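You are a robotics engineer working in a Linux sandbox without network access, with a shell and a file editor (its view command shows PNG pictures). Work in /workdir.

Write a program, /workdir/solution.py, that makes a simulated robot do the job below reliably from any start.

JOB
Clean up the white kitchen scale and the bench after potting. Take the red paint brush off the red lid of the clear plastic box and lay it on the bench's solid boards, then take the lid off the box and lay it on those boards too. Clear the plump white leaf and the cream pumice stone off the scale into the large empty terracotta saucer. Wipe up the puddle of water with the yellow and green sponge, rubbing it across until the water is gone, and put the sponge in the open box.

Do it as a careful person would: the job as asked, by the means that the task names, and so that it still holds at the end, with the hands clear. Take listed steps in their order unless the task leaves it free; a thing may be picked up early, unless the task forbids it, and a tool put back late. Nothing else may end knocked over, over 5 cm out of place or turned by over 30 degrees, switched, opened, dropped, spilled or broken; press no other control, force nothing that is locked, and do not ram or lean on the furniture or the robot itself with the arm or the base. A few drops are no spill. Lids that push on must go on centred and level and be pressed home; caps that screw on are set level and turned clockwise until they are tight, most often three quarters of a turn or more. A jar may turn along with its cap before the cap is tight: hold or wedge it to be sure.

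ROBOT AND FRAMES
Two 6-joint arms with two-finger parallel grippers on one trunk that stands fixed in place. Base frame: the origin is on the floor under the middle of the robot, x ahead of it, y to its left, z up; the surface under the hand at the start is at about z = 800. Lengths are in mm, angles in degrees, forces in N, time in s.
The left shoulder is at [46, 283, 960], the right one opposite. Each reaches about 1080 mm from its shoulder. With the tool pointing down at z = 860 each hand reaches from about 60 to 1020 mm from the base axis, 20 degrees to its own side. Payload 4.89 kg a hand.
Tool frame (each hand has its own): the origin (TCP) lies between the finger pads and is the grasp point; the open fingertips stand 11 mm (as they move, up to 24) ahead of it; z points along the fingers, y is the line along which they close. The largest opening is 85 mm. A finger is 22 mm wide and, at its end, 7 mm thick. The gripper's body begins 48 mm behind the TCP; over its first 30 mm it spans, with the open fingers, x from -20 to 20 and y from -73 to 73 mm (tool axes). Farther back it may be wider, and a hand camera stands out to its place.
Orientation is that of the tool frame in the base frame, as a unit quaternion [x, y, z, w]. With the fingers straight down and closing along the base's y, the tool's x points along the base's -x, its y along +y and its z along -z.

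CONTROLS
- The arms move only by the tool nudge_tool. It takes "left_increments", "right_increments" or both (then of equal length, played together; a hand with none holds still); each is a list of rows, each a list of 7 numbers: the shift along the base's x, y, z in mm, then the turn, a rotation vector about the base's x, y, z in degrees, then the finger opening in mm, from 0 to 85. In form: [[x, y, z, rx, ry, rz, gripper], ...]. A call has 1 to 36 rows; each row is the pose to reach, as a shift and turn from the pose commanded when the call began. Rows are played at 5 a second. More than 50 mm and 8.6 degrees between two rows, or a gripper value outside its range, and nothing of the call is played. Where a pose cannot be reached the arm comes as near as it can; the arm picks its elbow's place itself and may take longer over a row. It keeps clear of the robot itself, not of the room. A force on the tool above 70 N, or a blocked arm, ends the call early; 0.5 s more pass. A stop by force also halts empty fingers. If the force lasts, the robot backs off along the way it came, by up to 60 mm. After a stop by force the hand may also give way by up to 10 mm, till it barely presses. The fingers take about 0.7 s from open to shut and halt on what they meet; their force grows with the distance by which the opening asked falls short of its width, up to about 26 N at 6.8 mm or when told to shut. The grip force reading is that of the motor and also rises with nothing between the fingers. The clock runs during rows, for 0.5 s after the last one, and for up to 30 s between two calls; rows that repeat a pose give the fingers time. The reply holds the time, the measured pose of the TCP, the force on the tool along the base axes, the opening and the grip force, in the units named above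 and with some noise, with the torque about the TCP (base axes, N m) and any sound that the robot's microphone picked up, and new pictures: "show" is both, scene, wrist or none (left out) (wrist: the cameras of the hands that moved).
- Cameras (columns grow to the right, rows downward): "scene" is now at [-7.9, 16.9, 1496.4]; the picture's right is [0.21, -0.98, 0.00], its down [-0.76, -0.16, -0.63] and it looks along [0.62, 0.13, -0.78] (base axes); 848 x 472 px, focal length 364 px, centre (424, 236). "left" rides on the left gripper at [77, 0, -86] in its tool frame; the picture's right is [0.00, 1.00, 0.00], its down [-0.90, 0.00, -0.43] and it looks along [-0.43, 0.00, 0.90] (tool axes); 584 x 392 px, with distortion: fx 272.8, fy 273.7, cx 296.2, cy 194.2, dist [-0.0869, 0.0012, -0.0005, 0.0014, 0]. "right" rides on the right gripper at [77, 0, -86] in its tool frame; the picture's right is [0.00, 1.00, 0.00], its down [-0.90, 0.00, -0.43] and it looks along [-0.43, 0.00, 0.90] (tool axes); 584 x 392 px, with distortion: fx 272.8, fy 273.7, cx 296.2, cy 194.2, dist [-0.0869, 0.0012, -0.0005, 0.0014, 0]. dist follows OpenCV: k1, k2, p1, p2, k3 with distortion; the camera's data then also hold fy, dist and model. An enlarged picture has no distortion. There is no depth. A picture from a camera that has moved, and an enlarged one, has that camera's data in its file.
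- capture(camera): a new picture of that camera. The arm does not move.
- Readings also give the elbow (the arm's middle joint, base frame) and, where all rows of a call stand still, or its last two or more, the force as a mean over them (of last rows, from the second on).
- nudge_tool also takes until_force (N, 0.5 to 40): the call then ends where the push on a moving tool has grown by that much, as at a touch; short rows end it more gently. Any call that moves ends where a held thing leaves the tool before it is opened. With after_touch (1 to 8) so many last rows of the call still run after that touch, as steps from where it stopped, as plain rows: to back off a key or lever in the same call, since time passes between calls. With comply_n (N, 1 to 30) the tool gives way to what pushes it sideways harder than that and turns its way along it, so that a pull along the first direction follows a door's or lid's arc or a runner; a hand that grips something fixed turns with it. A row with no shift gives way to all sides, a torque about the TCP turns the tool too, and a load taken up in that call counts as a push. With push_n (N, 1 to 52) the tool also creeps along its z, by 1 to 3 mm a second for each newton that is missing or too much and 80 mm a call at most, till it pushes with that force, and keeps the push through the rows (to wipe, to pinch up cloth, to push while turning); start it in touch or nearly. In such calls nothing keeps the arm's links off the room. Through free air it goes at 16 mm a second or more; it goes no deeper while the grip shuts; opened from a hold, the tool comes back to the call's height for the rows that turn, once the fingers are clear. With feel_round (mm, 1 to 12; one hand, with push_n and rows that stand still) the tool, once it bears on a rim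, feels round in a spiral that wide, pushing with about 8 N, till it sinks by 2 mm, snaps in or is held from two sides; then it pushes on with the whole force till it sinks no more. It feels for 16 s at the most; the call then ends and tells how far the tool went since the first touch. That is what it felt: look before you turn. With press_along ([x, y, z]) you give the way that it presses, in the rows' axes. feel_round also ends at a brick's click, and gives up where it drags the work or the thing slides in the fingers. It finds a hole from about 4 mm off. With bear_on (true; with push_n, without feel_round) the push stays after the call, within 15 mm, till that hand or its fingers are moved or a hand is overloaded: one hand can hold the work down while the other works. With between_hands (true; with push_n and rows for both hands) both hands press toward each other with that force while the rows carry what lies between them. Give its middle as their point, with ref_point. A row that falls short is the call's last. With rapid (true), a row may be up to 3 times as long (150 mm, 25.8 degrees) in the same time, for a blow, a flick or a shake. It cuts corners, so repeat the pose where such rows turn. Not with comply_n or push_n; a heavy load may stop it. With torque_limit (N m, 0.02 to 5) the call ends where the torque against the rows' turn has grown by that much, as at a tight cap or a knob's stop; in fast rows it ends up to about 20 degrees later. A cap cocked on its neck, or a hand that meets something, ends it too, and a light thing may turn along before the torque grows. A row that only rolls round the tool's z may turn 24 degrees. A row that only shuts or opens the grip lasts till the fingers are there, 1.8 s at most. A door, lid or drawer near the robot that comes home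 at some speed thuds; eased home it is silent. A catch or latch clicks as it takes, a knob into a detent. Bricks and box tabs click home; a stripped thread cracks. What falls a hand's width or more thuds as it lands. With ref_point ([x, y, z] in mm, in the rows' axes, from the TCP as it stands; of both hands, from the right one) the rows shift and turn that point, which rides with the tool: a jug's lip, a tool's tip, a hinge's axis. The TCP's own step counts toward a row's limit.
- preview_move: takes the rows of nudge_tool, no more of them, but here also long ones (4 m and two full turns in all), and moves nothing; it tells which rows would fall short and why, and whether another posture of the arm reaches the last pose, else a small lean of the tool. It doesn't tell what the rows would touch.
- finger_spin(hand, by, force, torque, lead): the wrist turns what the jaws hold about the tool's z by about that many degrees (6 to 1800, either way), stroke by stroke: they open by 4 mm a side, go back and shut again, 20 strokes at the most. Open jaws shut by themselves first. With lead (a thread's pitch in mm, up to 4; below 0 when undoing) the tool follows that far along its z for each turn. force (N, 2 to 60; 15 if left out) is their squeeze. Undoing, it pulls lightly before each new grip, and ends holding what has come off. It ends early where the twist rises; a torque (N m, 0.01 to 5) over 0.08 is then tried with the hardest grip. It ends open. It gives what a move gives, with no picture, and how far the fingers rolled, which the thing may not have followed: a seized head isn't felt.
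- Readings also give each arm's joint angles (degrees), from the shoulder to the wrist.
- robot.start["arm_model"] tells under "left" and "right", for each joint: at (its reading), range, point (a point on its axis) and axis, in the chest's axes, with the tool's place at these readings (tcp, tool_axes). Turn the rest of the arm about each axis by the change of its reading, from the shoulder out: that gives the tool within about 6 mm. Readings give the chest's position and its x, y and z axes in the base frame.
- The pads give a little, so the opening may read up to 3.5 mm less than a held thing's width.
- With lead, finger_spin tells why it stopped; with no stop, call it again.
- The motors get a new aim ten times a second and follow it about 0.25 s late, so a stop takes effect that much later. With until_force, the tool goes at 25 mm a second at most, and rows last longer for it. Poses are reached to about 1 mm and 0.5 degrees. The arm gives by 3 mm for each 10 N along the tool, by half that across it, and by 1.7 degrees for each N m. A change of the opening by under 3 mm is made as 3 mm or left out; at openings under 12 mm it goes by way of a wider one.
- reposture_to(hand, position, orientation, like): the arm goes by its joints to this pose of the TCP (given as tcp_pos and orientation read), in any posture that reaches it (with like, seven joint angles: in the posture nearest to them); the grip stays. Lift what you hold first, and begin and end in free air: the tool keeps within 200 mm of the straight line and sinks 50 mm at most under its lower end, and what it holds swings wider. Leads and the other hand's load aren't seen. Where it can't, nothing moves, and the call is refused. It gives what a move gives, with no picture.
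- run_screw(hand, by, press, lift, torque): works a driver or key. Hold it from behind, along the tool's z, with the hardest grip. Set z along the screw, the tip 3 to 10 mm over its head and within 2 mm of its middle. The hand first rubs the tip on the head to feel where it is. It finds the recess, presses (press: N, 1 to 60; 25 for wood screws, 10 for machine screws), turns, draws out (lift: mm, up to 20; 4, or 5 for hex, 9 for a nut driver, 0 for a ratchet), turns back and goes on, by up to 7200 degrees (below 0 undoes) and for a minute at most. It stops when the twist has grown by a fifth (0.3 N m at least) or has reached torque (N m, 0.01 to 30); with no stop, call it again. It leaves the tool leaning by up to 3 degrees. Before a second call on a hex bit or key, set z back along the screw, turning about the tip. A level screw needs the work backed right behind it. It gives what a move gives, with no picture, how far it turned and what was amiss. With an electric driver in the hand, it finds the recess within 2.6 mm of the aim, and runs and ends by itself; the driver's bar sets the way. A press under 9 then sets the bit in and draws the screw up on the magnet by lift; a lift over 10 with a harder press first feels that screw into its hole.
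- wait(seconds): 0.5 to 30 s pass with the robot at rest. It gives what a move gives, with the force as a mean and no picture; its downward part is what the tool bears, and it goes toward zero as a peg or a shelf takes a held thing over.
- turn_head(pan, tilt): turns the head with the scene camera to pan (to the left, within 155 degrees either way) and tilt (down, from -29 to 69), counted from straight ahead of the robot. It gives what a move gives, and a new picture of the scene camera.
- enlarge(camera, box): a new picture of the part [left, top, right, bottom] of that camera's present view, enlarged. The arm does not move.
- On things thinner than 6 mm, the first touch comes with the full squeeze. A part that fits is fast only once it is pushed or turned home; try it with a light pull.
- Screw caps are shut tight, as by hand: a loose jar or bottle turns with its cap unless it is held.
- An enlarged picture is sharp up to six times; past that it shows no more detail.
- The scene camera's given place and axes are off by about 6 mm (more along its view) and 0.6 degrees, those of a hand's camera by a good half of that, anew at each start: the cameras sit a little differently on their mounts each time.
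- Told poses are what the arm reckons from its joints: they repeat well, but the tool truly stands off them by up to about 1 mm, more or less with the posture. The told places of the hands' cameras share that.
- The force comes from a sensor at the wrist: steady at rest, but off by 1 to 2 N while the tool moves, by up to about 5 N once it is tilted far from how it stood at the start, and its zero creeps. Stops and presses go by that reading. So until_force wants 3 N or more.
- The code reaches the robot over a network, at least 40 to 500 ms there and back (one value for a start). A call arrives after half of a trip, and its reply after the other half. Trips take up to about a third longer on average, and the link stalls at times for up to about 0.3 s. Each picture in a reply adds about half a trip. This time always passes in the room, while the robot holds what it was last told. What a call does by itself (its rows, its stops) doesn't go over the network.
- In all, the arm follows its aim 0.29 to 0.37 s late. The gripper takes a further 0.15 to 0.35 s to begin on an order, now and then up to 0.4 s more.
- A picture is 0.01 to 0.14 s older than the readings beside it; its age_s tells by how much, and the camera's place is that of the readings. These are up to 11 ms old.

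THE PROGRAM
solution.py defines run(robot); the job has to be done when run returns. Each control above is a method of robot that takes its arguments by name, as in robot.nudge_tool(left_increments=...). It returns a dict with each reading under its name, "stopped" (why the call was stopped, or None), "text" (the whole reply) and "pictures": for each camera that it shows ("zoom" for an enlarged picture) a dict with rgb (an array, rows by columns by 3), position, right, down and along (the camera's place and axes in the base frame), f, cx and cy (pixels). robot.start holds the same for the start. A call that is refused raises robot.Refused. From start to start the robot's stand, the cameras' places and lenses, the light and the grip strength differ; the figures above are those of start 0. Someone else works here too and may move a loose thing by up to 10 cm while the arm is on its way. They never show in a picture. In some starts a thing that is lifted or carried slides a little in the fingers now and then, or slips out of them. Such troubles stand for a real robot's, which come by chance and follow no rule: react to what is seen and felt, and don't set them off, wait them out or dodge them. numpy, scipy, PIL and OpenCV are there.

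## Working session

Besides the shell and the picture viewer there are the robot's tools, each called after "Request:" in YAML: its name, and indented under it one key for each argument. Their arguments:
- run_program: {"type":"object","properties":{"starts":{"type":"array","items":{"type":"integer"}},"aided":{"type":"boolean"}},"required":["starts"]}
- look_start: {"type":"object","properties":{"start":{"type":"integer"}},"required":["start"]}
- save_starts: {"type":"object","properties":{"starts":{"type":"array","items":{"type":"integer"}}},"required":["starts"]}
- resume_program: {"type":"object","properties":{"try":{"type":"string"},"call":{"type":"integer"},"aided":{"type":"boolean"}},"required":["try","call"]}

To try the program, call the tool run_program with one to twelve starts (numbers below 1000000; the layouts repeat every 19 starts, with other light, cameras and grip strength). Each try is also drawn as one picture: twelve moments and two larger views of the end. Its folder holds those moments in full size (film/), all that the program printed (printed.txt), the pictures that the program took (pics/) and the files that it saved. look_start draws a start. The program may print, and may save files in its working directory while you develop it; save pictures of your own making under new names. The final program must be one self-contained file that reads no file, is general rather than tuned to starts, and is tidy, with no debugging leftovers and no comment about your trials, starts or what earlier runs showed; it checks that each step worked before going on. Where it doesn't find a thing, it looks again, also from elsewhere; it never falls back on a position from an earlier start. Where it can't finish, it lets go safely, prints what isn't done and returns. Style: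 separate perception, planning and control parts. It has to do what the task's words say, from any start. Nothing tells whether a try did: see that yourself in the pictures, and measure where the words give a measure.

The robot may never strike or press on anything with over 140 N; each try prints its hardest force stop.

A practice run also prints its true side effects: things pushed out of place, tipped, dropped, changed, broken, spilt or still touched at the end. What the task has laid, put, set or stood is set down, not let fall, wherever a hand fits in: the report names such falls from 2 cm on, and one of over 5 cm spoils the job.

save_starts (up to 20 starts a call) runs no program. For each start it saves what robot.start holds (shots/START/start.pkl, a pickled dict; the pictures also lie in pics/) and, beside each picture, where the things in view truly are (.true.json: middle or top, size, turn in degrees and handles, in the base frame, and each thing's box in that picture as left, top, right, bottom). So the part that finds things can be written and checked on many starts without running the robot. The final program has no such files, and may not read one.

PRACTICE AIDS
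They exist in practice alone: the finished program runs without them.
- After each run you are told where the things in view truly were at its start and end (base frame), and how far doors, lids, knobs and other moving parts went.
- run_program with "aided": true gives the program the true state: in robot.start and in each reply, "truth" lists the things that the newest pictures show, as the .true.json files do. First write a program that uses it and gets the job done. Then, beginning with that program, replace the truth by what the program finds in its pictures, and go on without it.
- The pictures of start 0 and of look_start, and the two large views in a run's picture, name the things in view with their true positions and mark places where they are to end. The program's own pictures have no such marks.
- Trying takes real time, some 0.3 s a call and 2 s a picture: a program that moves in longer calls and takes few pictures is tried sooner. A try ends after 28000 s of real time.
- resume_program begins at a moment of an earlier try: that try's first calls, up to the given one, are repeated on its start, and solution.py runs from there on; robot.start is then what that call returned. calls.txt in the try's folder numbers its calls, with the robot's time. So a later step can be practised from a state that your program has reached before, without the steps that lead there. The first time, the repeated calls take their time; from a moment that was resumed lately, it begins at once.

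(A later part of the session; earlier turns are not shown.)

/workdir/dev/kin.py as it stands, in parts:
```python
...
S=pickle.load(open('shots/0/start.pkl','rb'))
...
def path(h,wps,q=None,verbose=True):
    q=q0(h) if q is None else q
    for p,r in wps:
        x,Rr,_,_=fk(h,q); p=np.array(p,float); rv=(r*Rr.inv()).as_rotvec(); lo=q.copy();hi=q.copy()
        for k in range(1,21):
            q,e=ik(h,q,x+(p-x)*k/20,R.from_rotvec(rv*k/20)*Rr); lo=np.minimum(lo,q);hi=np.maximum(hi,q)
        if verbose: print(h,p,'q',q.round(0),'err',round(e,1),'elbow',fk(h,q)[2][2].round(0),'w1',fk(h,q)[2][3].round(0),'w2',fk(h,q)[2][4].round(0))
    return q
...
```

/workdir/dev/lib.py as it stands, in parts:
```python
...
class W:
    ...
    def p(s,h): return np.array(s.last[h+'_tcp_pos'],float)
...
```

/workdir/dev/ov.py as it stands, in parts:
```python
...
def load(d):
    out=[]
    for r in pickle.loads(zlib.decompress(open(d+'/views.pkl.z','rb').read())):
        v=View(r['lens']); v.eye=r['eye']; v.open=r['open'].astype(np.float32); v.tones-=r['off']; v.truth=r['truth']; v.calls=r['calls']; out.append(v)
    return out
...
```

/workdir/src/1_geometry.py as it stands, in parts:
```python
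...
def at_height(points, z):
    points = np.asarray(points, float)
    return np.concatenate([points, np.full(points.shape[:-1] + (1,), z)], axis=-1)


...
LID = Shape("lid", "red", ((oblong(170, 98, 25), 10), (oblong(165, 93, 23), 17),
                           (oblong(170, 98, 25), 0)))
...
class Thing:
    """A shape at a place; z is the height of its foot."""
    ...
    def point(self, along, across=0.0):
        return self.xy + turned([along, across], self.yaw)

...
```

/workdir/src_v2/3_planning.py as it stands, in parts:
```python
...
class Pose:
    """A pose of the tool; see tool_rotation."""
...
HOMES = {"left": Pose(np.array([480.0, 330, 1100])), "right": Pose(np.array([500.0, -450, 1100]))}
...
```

Request:
run_program:
  starts: [23,24,25,26,27,28]
  aided: true

```text
start 23: the program ran to its end; ended at 1016 s after 544 calls; force stops 0; side effects: none; picture: runs/024_start23/film.png
truly, at the start (base frame, mm): paint brush middle [667.0, -215.0, 872.0], turned 11.0 degrees; potting bench top [760.0, -200.0, 800.0], turned -90.0 degrees; cuttings box middle [650.0, -200.0, 830.0], turned 1.0 degrees; cocoon plant leaf middle [691.0, 255.0, 823.0], turned -90.0 degrees; pot saucer middle [890.0, 220.0, 810.0], turned -90.0 degrees; pumice stone middle [692.0, 183.0, 829.0], turned -88.0 degrees; sponge middle [670.0, 0.0, 816.0]; kitchen scale tare button middle [584.0, 165.0, 819.0], slid to -0.0 (shut 0.0, open 2.0); lid middle [650.0, -200.0, 859.0], turned 1.0 degrees; kitchen scale middle [670.0, 220.0, 809.0], turned -90.0 degrees; label drawer middle [717.0, 338.0, 705.0], slid to 0.0 (shut 0.0, open 320.0); lid middle [900.0, 355.0, 894.0], turned -90.0 degrees
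truly, at the end (base frame, mm): paint brush middle [661.0, -500.0, 806.0], turned 1.0 degrees; potting bench top [760.0, -200.0, 800.0], turned -90.0 degrees; cuttings box middle [651.0, -198.0, 830.0], turned 8.0 degrees; cocoon plant leaf middle [910.0, 221.0, 810.0], turned 0.0 degrees; pot saucer middle [890.0, 220.0, 810.0], turned -90.0 degrees; pumice stone middle [865.0, 222.0, 816.0], turned -94.0 degrees; sponge middle [645.0, -199.0, 820.0]; kitchen scale tare button middle [584.0, 165.0, 819.0], slid to -0.0 (shut 0.0, open 2.0); lid middle [660.0, -338.0, 813.0], turned 6.0 degrees; kitchen scale middle [670.0, 220.0, 809.0], turned -90.0 degrees; sprung prong of the tweezer spoon middle [676.0, -722.0, 805.0], turned to -0.0 degrees (shut 0.0, open 15.0)
truly, parts that move: kitchen scale tare button slides from 0 (shut) to 2 (open) mm: -0 at the start, -0 to -0 on the way, -0 at the end; label drawer slides from 0 (shut) to 320 (open) mm: 0 at the start, 0 to 0 on the way, 0 at the end; sprung prong of the tweezer spoon turns from 0 (shut) to 15 (open) degrees: -0 at the start, -0 to -0 on the way, -0 at the end; tool drawer slides from 0 (shut) to 320 (open) mm: 0 at the start, 0 to 0 on the way, 0 at the end; cloth drawer slides from 0 (shut) to 320 (open) mm: 0 at the start, 0 to 0 on the way, 0 at the end
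FAKE SLIP brush 82  [662.0, -305.0, 806.0] 0
Setback: fake.
Setback: what the right hand held has slipped out.
FAKE SLIP lid 81  [651.0, -277.0, 843.0] 50
Setback: fake.
Setback: the fingers do not hold the lid properly.
Setback: what the right hand held has slipped out.
Setback: the fingers do not hold the lid properly.
FAKE SLIP leaf 138  [802.0, 237.0, 805.0] 30
Setback: fake.
Setback: the hand has no room at the leaf.
FAKE SLIP stone 81  [754.0, 201.0, 829.0] 27
Setback: fake.
FAKE SLIP sponge 65 first [746.0, -22.0, 816.0] None
Setback: fake.
The job is done.

start 24: the program ran to its end; ended at 708 s after 511 calls; force stops 0; side effects: sponge was laid on the spill, not wiped over it; picture: runs/024_start24/film.png
truly, at the start (base frame, mm): paint brush middle [667.0, -265.0, 872.0], turned 11.0 degrees; potting bench top [760.0, -250.0, 800.0], turned -90.0 degrees; cuttings box middle [650.0, -250.0, 830.0], turned 1.0 degrees; cocoon plant leaf middle [691.0, 205.0, 823.0], turned -90.0 degrees; pot saucer middle [890.0, 170.0, 810.0], turned -90.0 degrees; pumice stone middle [692.0, 133.0, 829.0], turned -88.0 degrees; sponge middle [670.0, -50.0, 816.0]; lid middle [650.0, -250.0, 859.0], turned 1.0 degrees; kitchen scale tare button middle [584.0, 115.0, 819.0], slid to -0.0 (shut 0.0, open 2.0); kitchen scale middle [670.0, 170.0, 809.0], turned -90.0 degrees; tool drawer middle [716.0, -250.0, 705.0], slid to 0.0 (shut 0.0, open 320.0)
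truly, at the end (base frame, mm): paint brush middle [662.0, -550.0, 806.0], turned 0.0 degrees; potting bench top [760.0, -250.0, 800.0], turned -90.0 degrees; cuttings box middle [650.0, -249.0, 830.0], turned 0.0 degrees; cocoon plant leaf middle [905.0, 170.0, 810.0], turned 0.0 degrees; pot saucer middle [890.0, 170.0, 810.0], turned -90.0 degrees; pumice stone middle [750.0, 162.0, 830.0], turned -177.0 degrees; sponge middle [670.0, -50.0, 816.0]; lid middle [660.0, -389.0, 813.0], turned 0.0 degrees; kitchen scale tare button middle [584.0, 115.0, 819.0], slid to -0.0 (shut 0.0, open 2.0); kitchen scale middle [670.0, 170.0, 809.0], turned -90.0 degrees
truly, parts that move: kitchen scale tare button slides from 0 (shut) to 2 (open) mm: -0 at the start, -0 to -0 on the way, -0 at the end; tool drawer slides from 0 (shut) to 320 (open) mm: 0 at the start, 0 to 0 on the way, 0 at the end; label drawer slides from 0 (shut) to 320 (open) mm: 0 at the start, 0 to 0 on the way, 0 at the end; sprung prong of the tweezer spoon turns from 0 (shut) to 15 (open) degrees: -0 at the start, -0 to -0 on the way, -0 at the end; cloth drawer slides from 0 (shut) to 320 (open) mm: 0 at the start, 0 to 0 on the way, 0 at the end
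FAKE SLIP brush 67  [672.0, -331.0, 806.0] 179
Setback: fake.
FAKE SLIP lid 95  [658.0, -350.0, 813.0] 3
Setback: fake.
FAKE SLIP leaf 72  [737.0, 203.0, 823.0] 30
Setback: fake.
FAKE SLIP stone 94  [750.0, 162.0, 830.0] 84
Setback: fake.
Setback: the stone was not found.
Setback: the stone was not found.
Setback: the stone was not found.
Setback: the stone was not found.
Setback: the stone was not found.
Not done: clear the stone into the saucer; wipe up the puddle; put the sponge in the box; take the hands clear.

start 25: the program ran to its end; ended at 326 s after 173 calls; force stops 0; side effects: seed box was pushed out of place; sponge was laid on the spill, not wiped over it; picture: runs/024_start25/film.png
truly, at the start (base frame, mm): paint brush middle [667.0, -315.0, 872.0], turned 11.0 degrees; potting bench top [760.0, -300.0, 800.0], turned -90.0 degrees; cuttings box middle [650.0, -300.0, 830.0], turned 1.0 degrees; cocoon plant leaf middle [691.0, 155.0, 823.0], turned -90.0 degrees; pot saucer middle [890.0, 120.0, 810.0], turned -90.0 degrees; pumice stone middle [692.0, 83.0, 829.0], turned -88.0 degrees; sponge middle [670.0, -100.0, 816.0]; lid middle [650.0, -300.0, 859.0], turned 1.0 degrees; kitchen scale tare button middle [584.0, 65.0, 819.0], slid to -0.0 (shut 0.0, open 2.0); kitchen scale middle [670.0, 120.0, 809.0], turned -90.0 degrees
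truly, at the end (base frame, mm): paint brush middle [662.0, -600.0, 806.0], turned 0.0 degrees; potting bench top [760.0, -300.0, 800.0], turned -90.0 degrees; cuttings box middle [651.0, -203.0, 830.0], turned -9.0 degrees; cocoon plant leaf middle [691.0, 155.0, 823.0], turned -90.0 degrees; pot saucer middle [890.0, 120.0, 810.0], turned -90.0 degrees; pumice stone middle [692.0, 83.0, 829.0], turned -88.0 degrees; sponge middle [670.0, -91.0, 816.0]; lid middle [651.0, -203.0, 859.0], turned -9.0 degrees; kitchen scale tare button middle [584.0, 65.0, 819.0], slid to -0.0 (shut 0.0, open 2.0); kitchen scale middle [670.0, 120.0, 809.0], turned -90.0 degrees
truly, parts that move: kitchen scale tare button slides from 0 (shut) to 2 (open) mm: -0 at the start, -0 to -0 on the way, -0 at the end; label drawer slides from 0 (shut) to 320 (open) mm: 0 at the start, 0 to 0 on the way, 0 at the end; tool drawer slides from 0 (shut) to 320 (open) mm: 0 at the start, 0 to 0 on the way, 0 at the end; sprung prong of the tweezer spoon turns from 0 (shut) to 15 (open) degrees: -0 at the start, -0 to -0 on the way, -0 at the end; cloth drawer slides from 0 (shut) to 320 (open) mm: 0 at the start, 0 to 0 on the way, 0 at the end
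FAKE SLIP brush 84  [647.0, -416.0, 807.0] 179
Setback: fake.
Setback: the box was out of the left hand's reach.
Setback: the box was out of the left hand's reach.
Setback: the box was out of the left hand's reach.
Setback: the box was out of the left hand's reach.
Setback: the box was out of the left hand's reach.
Setback: the box was out of the left hand's reach.
Not done: lay the lid on the boards; check the open box's place; clear the leaf into the saucer; clear the stone into the saucer; wipe up the puddle; put the sponge in the box; take the hands clear.

start 26: the program ran to its end; ended at 355 s after 205 calls; force stops 0; side effects: sponge was laid on the spill, not wiped over it; picture: runs/024_start26/film.png
truly, at the start (base frame, mm): paint brush middle [717.0, -265.0, 872.0], turned 11.0 degrees; potting bench top [810.0, -250.0, 800.0], turned -90.0 degrees; cuttings box middle [700.0, -250.0, 830.0], turned 1.0 degrees; cocoon plant leaf middle [741.0, 205.0, 823.0], turned -90.0 degrees; pot saucer middle [940.0, 170.0, 810.0], turned -90.0 degrees; pumice stone middle [742.0, 133.0, 829.0], turned -88.0 degrees; sponge middle [720.0, -50.0, 816.0]; lid middle [700.0, -250.0, 859.0], turned 1.0 degrees; kitchen scale tare button middle [634.0, 115.0, 819.0], slid to -0.0 (shut 0.0, open 2.0); kitchen scale middle [720.0, 170.0, 809.0], turned -90.0 degrees; tool drawer middle [766.0, -250.0, 705.0], slid to 0.0 (shut 0.0, open 320.0)
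truly, at the end (base frame, mm): paint brush middle [712.0, -549.0, 806.0], turned 0.0 degrees; potting bench top [810.0, -250.0, 800.0], turned -90.0 degrees; cuttings box middle [703.0, -217.0, 830.0], turned 0.0 degrees; cocoon plant leaf middle [741.0, 205.0, 823.0], turned -90.0 degrees; pot saucer middle [940.0, 170.0, 810.0], turned -90.0 degrees; pumice stone middle [742.0, 133.0, 829.0], turned -88.0 degrees; sponge middle [720.0, -50.0, 816.0]; lid middle [703.0, -230.0, 865.0], turned 1.0 degrees; kitchen scale tare button middle [634.0, 115.0, 819.0], slid to -0.0 (shut 0.0, open 2.0); kitchen scale middle [720.0, 170.0, 809.0], turned -90.0 degrees
truly, parts that move: kitchen scale tare button slides from 0 (shut) to 2 (open) mm: -0 at the start, -0 to -0 on the way, -0 at the end; tool drawer slides from 0 (shut) to 320 (open) mm: 0 at the start, 0 to 0 on the way, 0 at the end; label drawer slides from 0 (shut) to 320 (open) mm: 0 at the start, 0 to 0 on the way, 0 at the end; sprung prong of the tweezer spoon turns from 0 (shut) to 15 (open) degrees: -0 at the start, -0 to -0 on the way, -0 at the end; cloth drawer slides from 0 (shut) to 320 (open) mm: 0 at the start, 0 to 0 on the way, 0 at the end
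FAKE SLIP brush 48  [718.0, -284.0, 874.0] 4
Setback: fake.
FAKE SLIP lid 15  [701.0, -256.0, 868.0] 12
Setback: fake.
Setback: the fingers do not hold the lid properly.
Setback: the fingers do not hold the lid properly.
Setback: the fingers do not hold the lid properly.
Setback: the fingers do not hold the lid properly.
Setback: the fingers do not hold the lid properly.
Not done: lay the lid on the boards; check the open box's place; clear the leaf into the saucer; clear the stone into the saucer; wipe up the puddle; put the sponge in the box; take the hands clear.

start 27: the program ran to its end; ended at 387 s after 204 calls; force stops 0; side effects: sponge was laid on the spill, not wiped over it; picture: runs/024_start27/film.png
truly, at the start (base frame, mm): paint brush middle [667.0, -215.0, 872.0], turned 11.0 degrees; cuttings box middle [650.0, -200.0, 830.0], turned 1.0 degrees; cocoon plant leaf middle [691.0, 255.0, 823.0], turned -90.0 degrees; pot saucer middle [890.0, 220.0, 810.0], turned -90.0 degrees; pumice stone middle [692.0, 183.0, 829.0], turned -88.0 degrees; sponge middle [670.0, 0.0, 816.0]; kitchen scale tare button middle [584.0, 165.0, 819.0], slid to -0.0 (shut 0.0, open 2.0); lid middle [650.0, -200.0, 859.0], turned 1.0 degrees; kitchen scale middle [670.0, 220.0, 809.0], turned -90.0 degrees
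truly, at the end (base frame, mm): paint brush middle [661.0, -501.0, 806.0], turned 1.0 degrees; potting bench top [760.0, -200.0, 800.0], turned -90.0 degrees; cuttings box middle [651.0, -181.0, 830.0], turned 2.0 degrees; cocoon plant leaf middle [691.0, 255.0, 823.0], turned -90.0 degrees; pot saucer middle [890.0, 220.0, 810.0], turned -90.0 degrees; pumice stone middle [692.0, 183.0, 829.0], turned -88.0 degrees; sponge middle [670.0, 0.0, 816.0]; kitchen scale tare button middle [584.0, 165.0, 819.0], slid to -0.0 (shut 0.0, open 2.0); kitchen scale middle [670.0, 220.0, 809.0], turned -90.0 degrees; lid middle [652.0, -210.0, 863.0], turned 1.0 degrees; sprung prong of the tweezer spoon middle [676.0, -722.0, 805.0], turned to -0.0 degrees (shut 0.0, open 15.0)
truly, parts that move: kitchen scale tare button slides from 0 (shut) to 2 (open) mm: -0 at the start, -0 to -0 on the way, -0 at the end; sprung prong of the tweezer spoon turns from 0 (shut) to 15 (open) degrees: -0 at the start, -0 to -0 on the way, -0 at the end; label drawer slides from 0 (shut) to 320 (open) mm: 0 at the start, 0 to 0 on the way, 0 at the end; tool drawer slides from 0 (shut) to 320 (open) mm: 0 at the start, 0 to 0 on the way, 0 at the end; cloth drawer slides from 0 (shut) to 320 (open) mm: 0 at the start, 0 to 0 on the way, 0 at the end
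FAKE SLIP brush 90  [663.0, -309.0, 806.0] 0
Setback: fake.
FAKE SLIP lid 20  [653.0, -216.0, 869.0] 11
Setback: fake.
Setback: the fingers do not hold the lid properly.
Setback: the fingers do not hold the lid properly.
Setback: the fingers do not hold the lid properly.
Setback: the fingers do not hold the lid properly.
Setback: the fingers do not hold the lid properly.
Not done: lay the lid on the boards; check the open box's place; clear the leaf into the saucer; clear the stone into the saucer; wipe up the puddle; put the sponge in the box; take the hands clear.

start 28: the program ran to its end; ended at 894 s after 499 calls; force stops 0; side effects: sponge was laid on the spill, not wiped over it; picture: runs/024_start28/film.png
truly, at the start (base frame, mm): paint brush middle [667.0, -265.0, 872.0], turned 11.0 degrees; potting bench top [760.0, -250.0, 800.0], turned -90.0 degrees; cuttings box middle [650.0, -250.0, 830.0], turned 1.0 degrees; cocoon plant leaf middle [691.0, 205.0, 823.0], turned -90.0 degrees; pot saucer middle [890.0, 170.0, 810.0], turned -90.0 degrees; pumice stone middle [692.0, 133.0, 829.0], turned -88.0 degrees; sponge middle [670.0, -50.0, 816.0]; lid middle [650.0, -250.0, 859.0], turned 1.0 degrees; kitchen scale tare button middle [584.0, 115.0, 819.0], slid to -0.0 (shut 0.0, open 2.0); kitchen scale middle [670.0, 170.0, 809.0], turned -90.0 degrees; cream glazed pot middle [875.0, -635.0, 858.0], turned -90.0 degrees; tool drawer middle [716.0, -250.0, 705.0], slid to 0.0 (shut 0.0, open 320.0)
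truly, at the end (base frame, mm): paint brush middle [661.0, -549.0, 806.0], turned 1.0 degrees; potting bench top [760.0, -250.0, 800.0], turned -90.0 degrees; cuttings box middle [651.0, -249.0, 830.0], turned 0.0 degrees; cocoon plant leaf middle [691.0, 205.0, 823.0], turned -90.0 degrees; pot saucer middle [890.0, 170.0, 810.0], turned -90.0 degrees; pumice stone middle [692.0, 133.0, 829.0], turned -88.0 degrees; sponge middle [670.0, -50.0, 816.0]; lid middle [652.0, -332.0, 849.0], turned 6.0 degrees; kitchen scale tare button middle [584.0, 115.0, 819.0], slid to -0.0 (shut 0.0, open 2.0); kitchen scale middle [670.0, 170.0, 809.0], turned -90.0 degrees
truly, parts that move: kitchen scale tare button slides from 0 (shut) to 2 (open) mm: -0 at the start, -0 to -0 on the way, -0 at the end; tool drawer slides from 0 (shut) to 320 (open) mm: 0 at the start, 0 to 0 on the way, 0 at the end; label drawer slides from 0 (shut) to 320 (open) mm: 0 at the start, 0 to 0 on the way, 0 at the end; sprung prong of the tweezer spoon turns from 0 (shut) to 15 (open) degrees: -0 at the start, -0 to -0 on the way, -0 at the end; cloth drawer slides from 0 (shut) to 320 (open) mm: 0 at the start, 0 to 0 on the way, 0 at the end
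FAKE SLIP brush 106  [663.0, -357.0, 806.0] 0
Setback: fake.
FAKE SLIP lid 60  [653.0, -332.0, 849.0] 90
Setback: fake.
Setback: the lid was not found.
Setback: the lid was not found.
Setback: the lid was not found.
Setback: the lid was not found.
Setback: the lid was not found.
Not done: lay the lid on the boards; check the open box's place; clear the leaf into the saucer; clear the stone into the saucer; wipe up the puddle; put the sponge in the box; take the hands clear.
```

```bash
cd /workdir; grep -n -i "short\|FAKE" runs/024_start25/log.txt | head -20; sed -n 1,25p runs/024_start25/log.txt | cut -c1-200; grep -n "preview" runs/024_start25/calls.txt | sed -n 1,40p | cut -c1-250
```

```text
34:FAKE SLIP
73:61 preview_move left hand would fall short: row 2, 3, 4, 5 (row 2: joint 6 a
94:81 preview_move left hand would fall short: row 2, 3, 4, 5 (row 2: joint 6 a
115:101 preview_move left hand would fall short: row 2, 3, 4, 5 (row 2: joint 6 a
137:121 preview_move left hand would fall short: row 2, 3, 4, 5 (row 2: joint 6 a
158:141 preview_move left hand would fall short: row 2, 3, 4, 5 (row 2: joint 6 a
179:161 preview_move left hand would fall short: row 2, 3, 4, 5 (row 2: joint 6 a
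1 t2 l 7 [ 480.  330. 1100.] gap 85.0 gf 0.1 F [0.3, -0.6, 0.3] 
2 t4 r 5 [ 499. -450. 1100.] gap 85.0 gf 0.1 F [0.3, 0.3, 0.2] 
3 turn_head 
   LOC lid [ 638. -292.] yaw 0 z 851 s 0.75 err [-12.1   7.7] -1
   LOC sponge [662. -94.] yaw -2 z 800 s 0.82 err [-8.4  6. ] -2
   LOC scale [669. 126.] yaw -0 z 800 s 0.79 err [-0.9  5.7] -0
   LOC saucer [880. 121.] yaw 0 z 800 s 0.76 err [-10.2   0.8] 0
   PUDDLE (array([843., -92.]), np.int64(2632))
5 t13 l 9 [ 669.  125. 1030.] gap 85.0 gf 0.0 F [0.4, 0.6, 0.7] 
6 capture taken
   LOC scale [670. 117.] yaw -0 z 800 s 0.95 err [-0.2 -3.2] -0
7 t18 l 8 [ 480.  330. 1100.] gap 85.0 gf 0.0 F [0.9, 0.0, -0.4] 
9 t21 r 8 [ 639. -292.  989.] gap 85.0 gf 0.0 F [-0.1, -0.3, 0.3] 
10 capture taken
   LOC lid [ 651. -300.] yaw 0 z 851 s 0.81 err [ 0.6 -0.4] -1
12 t24 r 3 [ 651. -300.  990.] gap 85.0 gf 0.0 F [-0.2, 0.2, 0.0] 
13 capture taken
   LOC brush [ 698. -310.] yaw 11 z 868 s 0.80 err [ 1.1 -1. ] -0
15 t30 r 4 [ 699. -310.  989.] gap 85.0 gf 0.1 F [-0.5, -0.1, -0.1] 
16 capture taken
   LOC brush [ 696. -311.] yaw 11 z 868 s 0.90 err [-1.5 -1.6] 0
18 t42 r 9 [ 651. -601. 1090.] gap 85.0 gf 0.0 F [0.0, 0.0, 0.0] 
19 capture taken
20 t46 r 11 [ 697. -311.  944.] gap 58.5 gf 0.1 F [0.0, -0.2, 0.6] 
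21 capture taken
4:4 10.8 s preview_move
8:8 18.1 s preview_move
11:11 22.7 s preview_move
14:14 28.7 s preview_move
17:17 39.2 s preview_move
29:29 63.3 s preview_move
32:32 67.5 s preview_move
35:35 72.9 s preview_move
38:38 82.9 s preview_move
51:51 114.7 s preview_move
54:54 119.6 s preview_move
57:57 122.8 s preview_move
61:61 128.7 s preview_move
67:67 142.0 s preview_move
70:70 147.8 s preview_move
74:74 154.8 s preview_move
77:77 157.7 s preview_move
81:81 163.6 s preview_move
87:87 177.0 s preview_move
90:90 182.5 s preview_move
94:94 189.0 s preview_move
97:97 192.2 s preview_move
101:101 198.2 s preview_move
107:107 211.5 s preview_move
110:110 216.9 s preview_move
114:114 223.9 s preview_move
117:117 227.2 s preview_move
121:121 233.1 s preview_move
127:127 246.2 s preview_move
130:130 251.5 s preview_move
134:134 258.7 s preview_move
137:137 261.9 s preview_move
141:141 267.8 s preview_move
147:147 280.5 s preview_move
150:150 285.5 s preview_move
154:154 292.6 s preview_move
157:157 295.8 s preview_move
161:161 301.7 s preview_move
167:167 314.6 s preview_move
170:170 319.4 s preview_move
```

```bash
cd /workdir; sed -n 55,100p runs/024_start25/log.txt | cut -c1-220; sed -n 1,16p runs/024_start25/calls.txt | cut -c1-250
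```

```text
      true paint brush [647.0, -416.0, 806.0] -> [647.0, -416.0, 891.0] -67.0 180
      true cuttings box [650.0, -300.0, 830.0] -> [648.0, -289.0, 830.0] -6.0 0
      true lid [650.0, -300.0, 859.0] -> [648.0, -289.0, 859.0] -6.0 0
47 t108 r 23 [ 693. -600.  844.] gap 38.2 gf 37.6 F [-0.5, 0.3, -0.2] 
      true paint brush [647.0, -416.0, 891.0] -> [662.0, -600.0, 823.0] 0.0 179
48 t111 r 17 [ 693. -600.  827.] gap 38.2 gf 37.0 F [0.0, -0.1, 1.1] stopped in row 13 (right hand): TOUCH
      true paint brush [662.0, -600.0, 823.0] -> [662.0, -600.0, 806.0] 0.0 179
49 t112 r 3 [ 693. -600.  827.] gap 51.9 gf 0.2 F [-0.1, 0.2, 0.2] 
50 t114 r 5 [ 693. -600.  877.] gap 51.9 gf 0.2 F [-0.2, -0.1, -0.3] 
52 t117 r 5 [ 692. -600.  990.] gap 85.0 gf 0.0 F [-0.5, -0.3, -0.1] 
53 capture taken
   LOC brush [ 692. -601.] yaw -0 z 800 s 0.89 err [-1. -1.] -0
55 t122 r 7 [ 650. -439. 1090.] gap 85.0 gf 0.0 F [0.0, -0.3, 0.6] 
56 capture taken
58 t125 r 6 [ 650. -299.  990.] gap 85.0 gf 0.1 F [-0.3, -0.3, 0.5] 
59 capture taken
   LOC lid [ 649. -289.] yaw -6 z 851 s 0.93 err [ 0.7 -0. ] 0
60 t128 r 7 [ 648. -489.  999.] gap 85.0 gf 0.1 F [0.1, 0.2, -0.3] 
61 preview_move left hand would fall short: row 2, 3, 4, 5 (row 2: joint 6 a
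62 t133 r 16 [ 649. -264.  915.] gap 0.0 gf 27.1 F [-0.2, -0.1, 0.4] 
63 t135 r 11 [ 648. -264.  888.] gap 0.0 gf 27.7 F [-0.1, -0.1, 1.5] stopped in row 9 (right hand): TOUCH
64 t137 r 3 [ 648. -264.  888.] gap 0.0 gf 27.8 F [-1.2, -0.1, 3.4] 
65 t140 r 12 [ 650. -220.  888.] gap 0.0 gf 28.2 F [-0.2, -2.5, 3.4] 
      true cuttings box [648.0, -289.0, 830.0] -> [649.0, -245.0, 831.0] -5.0 0
      true lid [648.0, -289.0, 859.0] -> [649.0, -245.0, 860.0] -5.0 0
66 t142 r 3 [ 649. -219.  913.] gap 0.0 gf 27.2 F [-0.4, -0.1, -0.2] 
68 t146 r 16 [ 648. -289.  989.] gap 84.6 gf 0.1 F [-0.3, 0.3, -0.2] 
69 capture taken
   LOC lid [ 650. -244.] yaw -6 z 851 s 0.91 err [0.9 0.7] -1
71 t149 r 3 [ 650. -244.  989.] gap 84.6 gf 0.1 F [-0.2, -0.5, 0.2] 
72 capture taken
   LOC lid [ 650. -245.] yaw -6 z 851 s 0.92 err [ 0.8 -0.3] -1
73 t154 r 9 [ 500. -449. 1098.] gap 84.6 gf 0.0 F [0.0, 0.0, 0.0] 
75 t157 r 6 [ 650. -385. 1090.] gap 84.6 gf 0.0 F [-0.2, -0.2, -0.2] 
76 capture taken
78 t160 r 6 [ 650. -245.  990.] gap 84.6 gf 0.0 F [-0.2, -0.2, -0.1] 
79 capture taken
   LOC lid [ 650. -245.] yaw -6 z 851 s 0.92 err [ 0.8 -0.4] -1
80 t163 r 7 [ 650. -446. 1000.] gap 84.6 gf 0.1 F [-0.3, -0.1, 0.3] 
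81 preview_move left hand would fall short: row 2, 3, 4, 5 (row 2: joint 6 a
82 t168 r 16 [ 650. -221.  916.] gap 0.0 gf 30.2 F [-0.3, -0.1, 0.1] 
83 t170 r 11 [ 650. -221.  888.] gap 0.0 gf 28.3 F [0.0, -0.2, 1.7] stopped in row 9 (right hand): TOUCH
84 t172 r 3 [ 650. -221.  888.] gap 0.0 gf 28.1 F [-0.8, -0.5, 4.9] 
85 t175 r 12 [ 650. -177.  888.] gap 0.0 gf 27.8 F [0.3, -1.8, 3.0] 
      true cuttings box [649.0, -245.0, 830.0] -> [650.0, -202.0, 830.0] -5.0 0
      true lid [649.0, -245.0, 859.0] -> [650.0, -202.0, 859.0] -5.0 0
1 2.2 s nudge_tool
2 4.1 s nudge_tool
3 5.5 s turn_head
4 10.8 s preview_move
5 13.4 s nudge_tool
6 13.8 s capture
7 17.8 s nudge_tool
8 18.1 s preview_move
9 20.7 s nudge_tool
10 21.0 s capture
11 22.7 s preview_move
12 24.2 s nudge_tool
13 24.5 s capture
14 28.7 s preview_move
15 30.4 s nudge_tool
16 30.7 s capture
```

```bash
cd /workdir; cat dev/kin.py; python3 - <<'E'
import pickle,glob
s=pickle.load(open(sorted(glob.glob('shots/*/start.pkl'))[0],'rb'))
for j in s['arm_model']['left']['joints'] if 'joints' in s['arm_model']['left'] else s['arm_model']['left']: print(j)
print(s['text'][:1500])
E
```

```text
import pickle, numpy as np, sys
sys.path.insert(0,'dev')
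from lib import *
S=pickle.load(open('shots/0/start.pkl','rb'))
IDX=[0,1,3,4,5,6]
def fk(h,q):
    m=S['arm_model'][h]; Rm=np.eye(3); t=np.zeros(3); P=[];A=[]
    for k,i in enumerate(IDX):
        p=np.array(m['point'][i]); a=np.array(m['axis'][i]); a=a/np.linalg.norm(a)
        P.append(Rm@p+t+[0,0,960]); A.append(Rm@a)
        Rk=R.from_rotvec(a*np.radians(q[k]-m['at'][i])).as_matrix()
        t=Rm@(p-Rk@p)+t; Rm=Rm@Rk
    return Rm@np.array(m['tcp'])+t+[0,0,960], R.from_matrix(Rm@np.array(m['tool_axes']).T),np.array(P),np.array(A)
def ik(h,q,p,r):
    q=np.array(q,float)
    for _ in range(40):
        x,Rr,P,A=fk(h,q); e=np.r_[p-x,(r*Rr.inv()).as_rotvec()*200]
        if np.linalg.norm(e)<.05: return q,0
        J=np.vstack([np.cross(A,x-P).T,A.T*200]); dq=J.T@np.linalg.solve(J@J.T+25*np.eye(6),e); q+=np.degrees(dq*min(1,.2/np.abs(dq).max()))
    return q,np.linalg.norm(e)
def q0(h): return np.array(S['arm_model'][h]['at'])[IDX]
def path(h,wps,q=None,verbose=True):
    q=q0(h) if q is None else q
    for p,r in wps:
        x,Rr,_,_=fk(h,q); p=np.array(p,float); rv=(r*Rr.inv()).as_rotvec(); lo=q.copy();hi=q.copy()
        for k in range(1,21):
            q,e=ik(h,q,x+(p-x)*k/20,R.from_rotvec(rv*k/20)*Rr); lo=np.minimum(lo,q);hi=np.maximum(hi,q)
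        if verbose: print(h,p,'q',q.round(0),'err',round(e,1),'elbow',fk(h,q)[2][2].round(0),'w1',fk(h,q)[2][3].round(0),'w2',fk(h,q)[2][4].round(0))
    return q
if __name__=='__main__':
    flip=R.from_euler('z',180,degrees=True)
    for y,x in ((-200,595),(-300,595),(-250,645),(-400,595),(-370,665)):
        path('left',[([520,y+150,1000],rot(90)),([520,y+100,1000],rot(180)),([x-60,y,950],rot(0,70)*flip),([x,y,823],rot(0,70)*flip)]); print()
at
range
point
axis
slides
tcp
tool_axes
clock: 0.0
left_tcp_pos: [506.8, 240.3, 1162.6]
left_orientation: [0.0, 1.0, 0.0, 0.001]
left_force: [0.0, 0.0, 0.0]
left_ft_torque: [0.0, 0.0, 0.0]
left_finger_gap: 85.1
left_gripper_force: 0.1
left_joint angles: [5.7, -4.0, 0.0, 90.9, 87.0, 90.0, 5.7]
left_elbow: [29.8, 416.1, 1384.0]
right_tcp_pos: [604.9, -244.9, 1130.3]
right_orientation: [0.001, 1.0, 0.0, 0.001]
right_force: [0.0, 0.0, 0.0]
right_ft_torque: [0.0, 0.0, 0.0]
right_finger_gap: 85.1
right_gripper_force: 0.0
right_joint angles: [4.3, 8.7, 0.0, 82.5, 91.3, 90.0, 4.3]
right_elbow: [123.0, -407.9, 1380.1]
chest position: [0.1, -0.0, 959.9]
chest axes: [[1.0, -0.0002, 0.0], [0.0002, 1.0, 0.0], [0.0, 0.0, 1.0]]
head pan, tilt: [12.2, 50.9]
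```

```bash
cd /workdir; cat > /tmp/k.py <<'E'
import sys; sys.path.insert(0,'dev')
from kin import *
print(S['arm_model']['left']['range'])
exec(''.join(open(f).read() for f in ['src/1_geometry.py','src/3_planning.py']))
for xy,yaw,off in (((650,-200),1,-180),((650,-200),-6,-180),((650,-200),1,180),((650,-300),-20,180),((650,-300),20,-180),((650,-400),-20,180),((650,-100),-20,180),((650,-100),0,180)):
    b=Thing(LID,np.array(xy,float),yaw,800)
    def pose(back,z,pitch): return Pose(at_height(b.point(-back),z),yaw+off,pitch)
    way=[HOMES['left'],Pose(np.array([520.0,xy[1]+200,1000]),off/2),pose(150,1000,0),pose(150,900,-65),pose(115,848,-65),pose(52,820,-65)]
    print(xy,yaw,off); path('left',[(p.position.round(),p.rotation) for p in way])
E
python3 /tmp/k.py | cut -c1-110
```

```text
[[-170.0, 170.0], [-95.0, 112.0], [0.0, 0.0], [2.0, 164.0], [-66.0, 273.0], [-170.0, 170.0], [-175.0, 175.0]]
(650, -200) 1 -180
left [ 480.  330. 1100.] q [ -6. -11. 106.  95.  90.  -6.] err 0 elbow [ -21.  404. 1377.] w1 [ 367.  446. 134
left [ 520.    0. 1000.] q [ 30.  19.  89. 108.  90. -60.] err 0 elbow [ 174.  346. 1363.] w1 [ 497.  160. 124
left [ 500. -203. 1000.] q [  45.   38.   60.   98.   90. -134.] err 0 elbow [ 242.  231. 1294.] w1 [ 518.  -4
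left [ 500. -203.  900.] q [  59.   51.   89.  187.  142. -144.] err 0 elbow [ 224.  134. 1228.] w1 [354. -83.
left [ 535. -202.  848.] q [  56.   58.   85.  192.  140. -147.] err 0 elbow [ 254.  117. 1186.] w1 [385. -81.
left [ 598. -201.  820.] q [  52.   64.   77.  193.  136. -151.] err 0 elbow [ 289.  116. 1148.] w1 [441. -78.
(650, -200) -6 -180
left [ 480.  330. 1100.] q [ -6. -11. 106.  95.  90.  -6.] err 0 elbow [ -21.  404. 1377.] w1 [ 367.  446. 134
left [ 520.    0. 1000.] q [ 30.  19.  89. 108.  90. -60.] err 0 elbow [ 174.  346. 1363.] w1 [ 497.  160. 124
left [ 501. -184. 1000.] q [  44.   36.   63.   99.   90. -142.] err 0 elbow [ 236.  244. 1305.] w1 [ 516.  -2
left [ 501. -184.  900.] q [  57.   49.   95.  198.  134. -153.] err 0 elbow [ 230.  149. 1240.] w1 [356. -42.
left [ 536. -188.  848.] q [  54.   56.   91.  202.  132. -155.] err 0 elbow [ 261.  130. 1196.] w1 [387. -44.
left [ 598. -195.  820.] q [  50.   62.   82.  201.  129. -158.] err 0 elbow [ 296.  126. 1157.] w1 [442. -49.
(650, -200) 1 180
left [ 480.  330. 1100.] q [ -6. -11. 106.  95.  90.  -6.] err 0 elbow [ -21.  404. 1377.] w1 [ 367.  446. 134
left [ 520.    0. 1000.] q [ 30.  19.  89. 108.  90. 120.] err 0 elbow [ 174.  346. 1363.] w1 [ 497.  160. 124
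left [ 500. -203. 1000.] q [ 45.  38.  60.  98.  90. 226.] err 0 elbow [ 242.  231. 1294.] w1 [ 518.  -42. 124
left [ 500. -203.  900.] q [ 59.  51.  89. 187. 142. 216.] err 0 elbow [ 224.  134. 1228.] w1 [354. -83. 929.]
left [ 535. -202.  848.] q [ 56.  58.  85. 192. 140. 213.] err 0 elbow [ 254.  117. 1186.] w1 [385. -81. 875.]
left [ 598. -201.  820.] q [ 52.  64.  77. 193. 136. 209.] err 0 elbow [ 289.  116. 1148.] w1 [441. -78. 843.]
(650, -300) -20 180
left [ 480.  330. 1100.] q [ -6. -11. 106.  95.  90.  -6.] err 0 elbow [ -21.  404. 1377.] w1 [ 367.  446. 134
left [ 520. -100. 1000.] q [ 37.  28.  76. 104.  90. 127.] err 0 elbow [ 215.  293. 1335.] w1 [ 518.   62. 124
left [ 509. -249. 1000.] q [ 47.  45.  47.  92.  90. 207.] err 0 elbow [ 263.  195. 1258.] w1 [ 532.  -89. 124
left [ 509. -249.  900.] q [ 56.  52.  90. 202. 122. 197.] err 0 elbow [ 243.  140. 1223.] w1 [380. -61. 916.]
left [ 542. -261.  848.] q [ 54.  60.  83. 204. 120. 196.] err 0 elbow [ 270.  120. 1175.] w1 [410. -72. 863.]
left [ 601. -282.  820.] q [ 51.  67.  72. 200. 118. 194.] err 0 elbow [ 300.  112. 1128.] w1 [464. -90. 834.]
(650, -300) 20 -180
left [ 480.  330. 1100.] q [ -6. -11. 106.  95.  90.  -6.] err 0 elbow [ -21.  404. 1377.] w1 [ 367.  446. 134
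left [ 520. -100. 1000.] q [ 37.  28.  76. 104.  90. -53.] err 0 elbow [ 215.  293. 1335.] w1 [ 518.   62. 124
left [ 509. -351. 1000.] q [  51.   75.   -9.   66.   90. -109.] err 12.2 elbow [ 312.   97. 1072.] w1 [ 536. 
left [ 509. -351.  900.] q [  65.  107.  -38.   78.  155. -101.] err 0 elbow [224.  47. 839.] w1 [ 377. -283. 
left [ 542. -339.  848.] q [  63.  111.  -38.   88.  154. -106.] err 0 elbow [235.  63. 809.] w1 [ 405. -270. 
left [ 601. -318.  820.] q [  59.  112.  -34.  100.  153. -115.] err 0 elbow [258.  79. 800.] w1 [ 456. -248. 
(650, -400) -20 180
left [ 480.  330. 1100.] q [ -6. -11. 106.  95.  90.  -6.] err 0 elbow [ -21.  404. 1377.] w1 [ 367.  446. 134
left [ 520. -200. 1000.] q [ 43.  40.  57.  97.  90. 133.] err 0 elbow [ 252.  229. 1287.] w1 [ 535.  -39. 124
left [ 509. -349. 1000.] q [ 51.  67.   6.  74.  90. 211.] err 11.9 elbow [ 301.  111. 1125.] w1 [ 537. -181. 
left [ 509. -349.  900.] q [ 60.  61.  69. 189. 126. 200.] err 0 elbow [ 238.   95. 1169.] w1 [ 387. -166.  91
left [ 542. -361.  848.] q [ 58.  68.  62. 189. 124. 199.] err 0 elbow [ 261.   80. 1117.] w1 [ 417. -176.  86
left [ 601. -382.  820.] q [ 56.  77.  47. 184. 122. 197.] err 0 elbow [ 288.   74. 1055.] w1 [ 472. -194.  83
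(650, -100) -20 180
left [ 480.  330. 1100.] q [ -6. -11. 106.  95.  90.  -6.] err 0 elbow [ -21.  404. 1377.] w1 [ 367.  446. 134
left [ 520.  100. 1000.] q [ 21.  10. 100. 110.  90. 111.] err 0 elbow [ 129.  386. 1378.] w1 [ 472.  254. 124
left [ 509.  -49. 1000.] q [ 34.  22.  85. 107.  90. 194.] err 0 elbow [ 188.  324. 1354.] w1 [ 498.  112. 124
left [509. -49. 900.] q [ 42.  40. 121. 225. 109. 189.] err 0 elbow [ 261.  233. 1285.] w1 [354. 151. 913.] w2
left [542. -61. 848.] q [ 40.  49. 115. 228. 108. 189.] err 0 elbow [ 302.  208. 1238.] w1 [383. 140. 861.] w2
left [601. -82. 820.] q [ 38.  55. 105. 224. 106. 188.] err 0 elbow [ 333.  201. 1201.] w1 [438. 120. 832.] w2
(650, -100) 0 180
left [ 480.  330. 1100.] q [ -6. -11. 106.  95.  90.  -6.] err 0 elbow [ -21.  404. 1377.] w1 [ 367.  446. 134
left [ 520.  100. 1000.] q [ 21.  10. 100. 110.  90. 111.] err 0 elbow [ 129.  386. 1378.] w1 [ 472.  254. 124
left [ 500. -100. 1000.] q [ 38.  26.  78. 105.  90. 218.] err 0 elbow [ 203.  297. 1341.] w1 [ 501.   62. 124
left [ 500. -100.  900.] q [ 53.  44. 107. 203. 137. 210.] err 0 elbow [ 231.  179. 1265.] w1 [346.  25. 923.]
left [ 535. -100.  848.] q [ 50.  52. 102. 208. 134. 207.] err 0 elbow [ 267.  158. 1223.] w1 [376.  26. 870.]
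left [ 598. -100.  820.] q [ 46.  58.  95. 209. 131. 203.] err 0 elbow [ 305.  158. 1187.] w1 [431.  28. 839.]
```

```bash
cd /workdir; for s in 26 27; do n=$(grep -n "FAKE SLIP" runs/024_start$s/log.txt | sed -n 2p | cut -d: -f1); sed -n "$((n-8)),$((n+52))p" runs/024_start$s/log.txt | cut -c1-150 | grep -v capture; echo ======; done
```

```text
76 t154 r 8 [ 700. -290.  896.] gap 12.0 gf 30.1 F [0.4, 0.1, -0.7] heard: pop
      true lid [701.0, -248.0, 859.0] -> [701.0, -248.0, 867.0] 0.0 0
77 t155 r 3 [ 700. -291.  918.] gap 12.0 gf 29.2 F [0.1, 0.6, -0.9] 
      true lid [701.0, -248.0, 867.0] -> [700.0, -248.0, 889.0] 0.0 0
78 t156 r 1 [ 700. -290.  925.] gap 12.0 gf 30.3 F [0.1, -0.2, -0.7] 
      true lid [700.0, -248.0, 889.0] -> [701.0, -248.0, 896.0] 0.0 0
79 t158 r 5 [ 704. -344.  926.] gap 22.0 gf 0.1 F [0.4, 0.0, -0.2] 
      true lid [701.0, -248.0, 896.0] -> [701.0, -256.0, 868.0] 1.0 12
FAKE SLIP
80 t159 r 1 [ 704. -344.  950.] gap 22.0 gf 0.0 F [-0.1, -0.6, -0.6] 
81 t161 r 9 [ 500. -449. 1100.] gap 84.7 gf 0.2 F [0.4, 0.0, -0.2] 
82 t163 l 3 [ 647. -249.  820.] gap 85.1 gf 0.1 F [-1.6, 0.9, -0.6] 
83 t166 l 9 [ 584. -250.  848.] gap 85.1 gf 0.0 F [-1.5, 0.3, -2.5] 
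84 t171 l 25 [ 520.  -49. 1001.] gap 85.1 gf 0.0 F [0.5, -0.5, -0.7] 
85 t175 l 14 [ 479.  330. 1100.] gap 85.1 gf 0.0 F [0.5, 0.5, 0.2] 
87 t178 r 8 [ 704. -344.  990.] gap 84.7 gf 0.1 F [0.2, -0.4, -0.8] 
   LOC lid [ 661. -210.] yaw -90 z 805 s 0.48 err [-40.3  46.3] 89
   LOC lid [ 700. -246.] yaw 2 z 851 s 0.69 err [-0.9 10. ] 1
90 t182 r 5 [ 700. -246.  990.] gap 84.7 gf 0.0 F [0.3, -0.5, -0.3] 
   LOC lid [ 701. -255.] yaw 1 z 851 s 0.87 err [0.2 1.2] 0
93 t187 r 6 [ 700. -387. 1091.] gap 84.7 gf 0.0 F [0.1, -0.1, -1.0] 
96 t189 r 6 [ 702. -255.  990.] gap 84.7 gf 0.1 F [-0.2, 0.5, -0.4] 
   LOC lid [ 701. -254.] yaw 2 z 851 s 0.85 err [0.  1.7] 1
98 t192 r 5 [ 702. -298.  940.] gap 30.4 gf 0.1 F [-0.3, -0.7, -0.1] 
   LOC lid [ 700. -252.] yaw -3 z 851 s 0.74 err [-1.   3.8] -4
100 t194 r 2 [ 698. -296.  935.] gap 30.4 gf 0.1 F [0.4, 0.1, -0.1] 
101 t196 r 7 [ 698. -296.  904.] gap 30.4 gf 0.0 F [0.0, -0.1, -0.2] 
102 t200 r 22 [ 698. -296.  889.] gap 30.4 gf 0.0 F [-0.1, -0.3, 0.7] stopped in row 18 (right hand): TOUCH
103 t202 r 1 [ 698. -296.  890.] gap 30.4 gf 0.1 F [0.1, 0.0, -0.5] 
104 t204 r 3 [ 698. -296.  890.] gap 0.0 gf 22.1 F [0.1, -0.1, -0.5] 
105 t205 r 2 [ 698. -296.  890.] gap 0.0 gf 19.9 F [0.3, 0.0, 0.3] stopped in row 2 (right hand): TOUCH
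106 t206 r 3 [ 698. -296.  890.] gap 14.1 gf 0.1 F [0.1, -0.3, -0.5] 
107 t208 r 5 [ 698. -296.  940.] gap 14.1 gf 0.0 F [0.4, -0.2, -0.8] 
108 t209 r 1 [ 698. -296.  950.] gap 14.1 gf 0.1 F [-0.1, -0.4, -0.4] 
109 t212 r 10 [ 500. -449. 1100.] gap 85.1 gf 0.0 F [0.7, 0.0, -0.5] 
111 t214 r 9 [ 698. -297.  989.] gap 85.1 gf 0.0 F [0.2, -0.8, -0.9] 
   LOC lid [ 780. -225.] yaw 85 z 805 s 0.50 err [78.5 34.2] 85
   LOC lid [ 701. -252.] yaw 1 z 851 s 0.76 err [-0.3  6.6] 1
114 t219 r 3 [ 701. -253.  991.] gap 85.1 gf 0.0 F [0.4, -0.2, -0.1] 
   LOC lid [ 701. -257.] yaw 0 z 851 s 0.87 err [-0.2  1.8] 0
117 t223 r 6 [ 700. -388. 1090.] gap 85.1 gf 0.0 F [0.5, 0.0, -0.2] 
120 t225 r 6 [ 701. -258.  990.] gap 85.1 gf 0.0 F [0.1, -0.2, -0.5] 
   LOC lid [ 701. -257.] yaw 0 z 851 s 0.86 err [-0.2  2. ] 0
122 t228 r 5 [ 701. -301.  939.] gap 29.6 gf 0.1 F [0.4, -0.4, 0.2] 
   LOC lid [ 700. -255.] yaw -4 z 851 s 0.74 err [-1.2  4.1] -4
124 t230 r 2 [ 697. -298.  935.] gap 29.6 gf 0.1 F [0.4, -0.4, -0.5] 
125 t232 r 7 [ 697. -298.  903.] gap 29.6 gf 0.0 F [0.7, 0.1, -0.2] 
126 t237 r 22 [ 697. -298.  889.] gap 30.0 gf 0.0 F [0.3, -0.4, 0.9] stopped in row 19 (right hand): TOUCH
127 t238 r 1 [ 698. -298.  890.] gap 29.6 gf 0.1 F [0.6, -0.1, -0.1] 
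128 t240 r 3 [ 698. -298.  890.] gap 0.0 gf 24.3 F [0.5, -0.4, 0.0] 
129 t241 r 2 [ 698. -298.  890.] gap 0.0 gf 24.3 F [0.2, -0.2, 0.2] stopped in row 2 (right hand): TOUCH
======
81 t176 r 8 [ 651. -245.  896.] gap 12.0 gf 38.8 F [0.5, -0.1, -1.3] heard: pop
      true lid [651.0, -201.0, 859.0] -> [651.0, -202.0, 868.0] 1.0 0
82 t177 r 3 [ 651. -245.  918.] gap 12.0 gf 38.0 F [0.1, -0.1, -1.3] 
      true lid [651.0, -202.0, 868.0] -> [651.0, -202.0, 889.0] 1.0 0
83 t178 r 1 [ 651. -245.  925.] gap 12.0 gf 39.2 F [0.3, -0.5, -0.6] 
      true lid [651.0, -202.0, 889.0] -> [650.0, -202.0, 897.0] 1.0 0
84 t180 r 5 [ 655. -305.  926.] gap 22.0 gf 0.1 F [0.8, 0.6, -0.1] 
      true lid [650.0, -202.0, 897.0] -> [653.0, -216.0, 869.0] 1.0 11
FAKE SLIP
85 t181 r 1 [ 654. -305.  950.] gap 22.0 gf 0.1 F [0.6, -0.5, -0.6] 
86 t184 r 9 [ 499. -450. 1100.] gap 85.2 gf 0.1 F [0.7, -0.3, 0.2] 
87 t186 l 3 [ 597. -201.  821.] gap 85.2 gf 0.1 F [-0.5, 1.8, -1.0] 
88 t189 l 9 [ 534. -204.  849.] gap 85.2 gf 0.0 F [0.1, 2.1, -0.5] 
89 t195 l 25 [ 519.   -1. 1000.] gap 85.2 gf 0.1 F [-1.0, 0.5, -0.2] 
90 t198 l 14 [ 479.  330. 1100.] gap 85.2 gf 0.0 F [-0.4, 0.0, -0.2] 
92 t201 r 8 [ 655. -305.  990.] gap 85.2 gf 0.1 F [0.1, -0.2, -0.4] 
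   LOC lid [ 615. -176.] yaw -90 z 805 s 0.49 err [-38.1  42.2] 88
   LOC lid [ 653. -210.] yaw 1 z 851 s 0.71 err [-0.   7.6] -1
95 t206 r 5 [ 653. -210.  990.] gap 85.2 gf 0.1 F [0.1, -0.5, -0.2] 
   LOC lid [ 653. -219.] yaw 3 z 851 s 0.88 err [ 0.1 -0.7] 1
98 t211 r 6 [ 650. -342. 1090.] gap 85.2 gf 0.0 F [0.3, 0.2, -0.1] 
101 t214 r 6 [ 653. -218.  990.] gap 85.2 gf 0.1 F [0.1, -0.4, 0.1] 
   LOC lid [ 653. -218.] yaw 3 z 851 s 0.87 err [-0.  -0.4] 1
103 t217 r 5 [ 655. -261.  940.] gap 30.0 gf 0.1 F [0.3, -0.1, 0.4] 
   LOC lid [ 652. -214.] yaw -3 z 851 s 0.73 err [-0.6  4.2] -5
105 t219 r 2 [ 650. -257.  935.] gap 30.0 gf 0.2 F [0.3, -0.2, 0.1] 
106 t222 r 7 [ 650. -257.  904.] gap 30.0 gf 0.2 F [0.0, -0.2, 0.5] 
107 t226 r 22 [ 650. -257.  891.] gap 30.0 gf 0.1 F [0.6, -0.1, 1.8] stopped in row 16 (right hand): TOUCH
108 t227 r 1 [ 650. -257.  892.] gap 30.0 gf 0.0 F [0.5, -0.2, 0.2] 
109 t229 r 3 [ 650. -257.  892.] gap 0.0 gf 30.2 F [0.7, -0.3, 0.4] 
110 t231 r 3 [ 650. -257.  886.] gap 0.0 gf 30.1 F [-0.1, -1.0, 1.6] 
      true lid [653.0, -218.0, 867.0] -> [652.0, -220.0, 872.0] 2.0 29
111 t233 r 3 [ 650. -257.  886.] gap 14.0 gf 0.0 F [0.8, -0.8, 2.4] 
      true cuttings box [651.0, -201.0, 830.0] -> [651.0, -195.0, 830.0] 1.0 0
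      true lid [652.0, -220.0, 872.0] -> [653.0, -216.0, 869.0] 2.0 23
112 t235 r 5 [ 650. -257.  935.] gap 14.0 gf 0.0 F [0.3, -0.2, -0.2] 
      true lid [653.0, -216.0, 869.0] -> [652.0, -215.0, 865.0] 2.0 13
113 t236 r 1 [ 650. -257.  950.] gap 14.0 gf 0.0 F [0.4, 0.0, -0.3] 
114 t238 r 9 [ 500. -450. 1100.] gap 85.2 gf 0.1 F [0.4, 0.5, 0.2] 
116 t241 r 8 [ 650. -257.  990.] gap 85.2 gf 0.2 F [0.2, -0.6, 0.4] 
   LOC lid [ 730. -181.] yaw 85 z 805 s 0.48 err [77.9 33.5] 83
   LOC lid [ 653. -213.] yaw 2 z 851 s 0.82 err [0.8 2.5] 0
119 t246 r 3 [ 652. -213.  990.] gap 85.2 gf 0.1 F [-0.2, -1.0, 0.5] 
   LOC lid [ 653. -216.] yaw 2 z 851 s 0.89 err [ 1. -1.] 0
122 t251 r 6 [ 650. -342. 1090.] gap 85.2 gf 0.1 F [0.4, 0.0, -0.2] 
125 t254 r 6 [ 653. -216.  990.] gap 85.2 gf 0.0 F [-0.1, -0.3, 0.3] 
   LOC lid [ 653. -216.] yaw 2 z 851 s 0.89 err [ 0.8 -0.6] 0
127 t257 r 5 [ 655. -258.  940.] gap 30.0 gf 0.2 F [0.0, -0.6, 0.8] 
   LOC lid [ 652. -213.] yaw -2 z 851 s 0.78 err [0.  2.2] -4
129 t259 r 2 [ 651. -256.  934.] gap 30.0 gf 0.0 F [0.3, -0.3, 0.5] 
130 t261 r 7 [ 651. -256.  904.] gap 30.0 gf 0.1 F [-0.4, 0.4, 0.5] 
======
```

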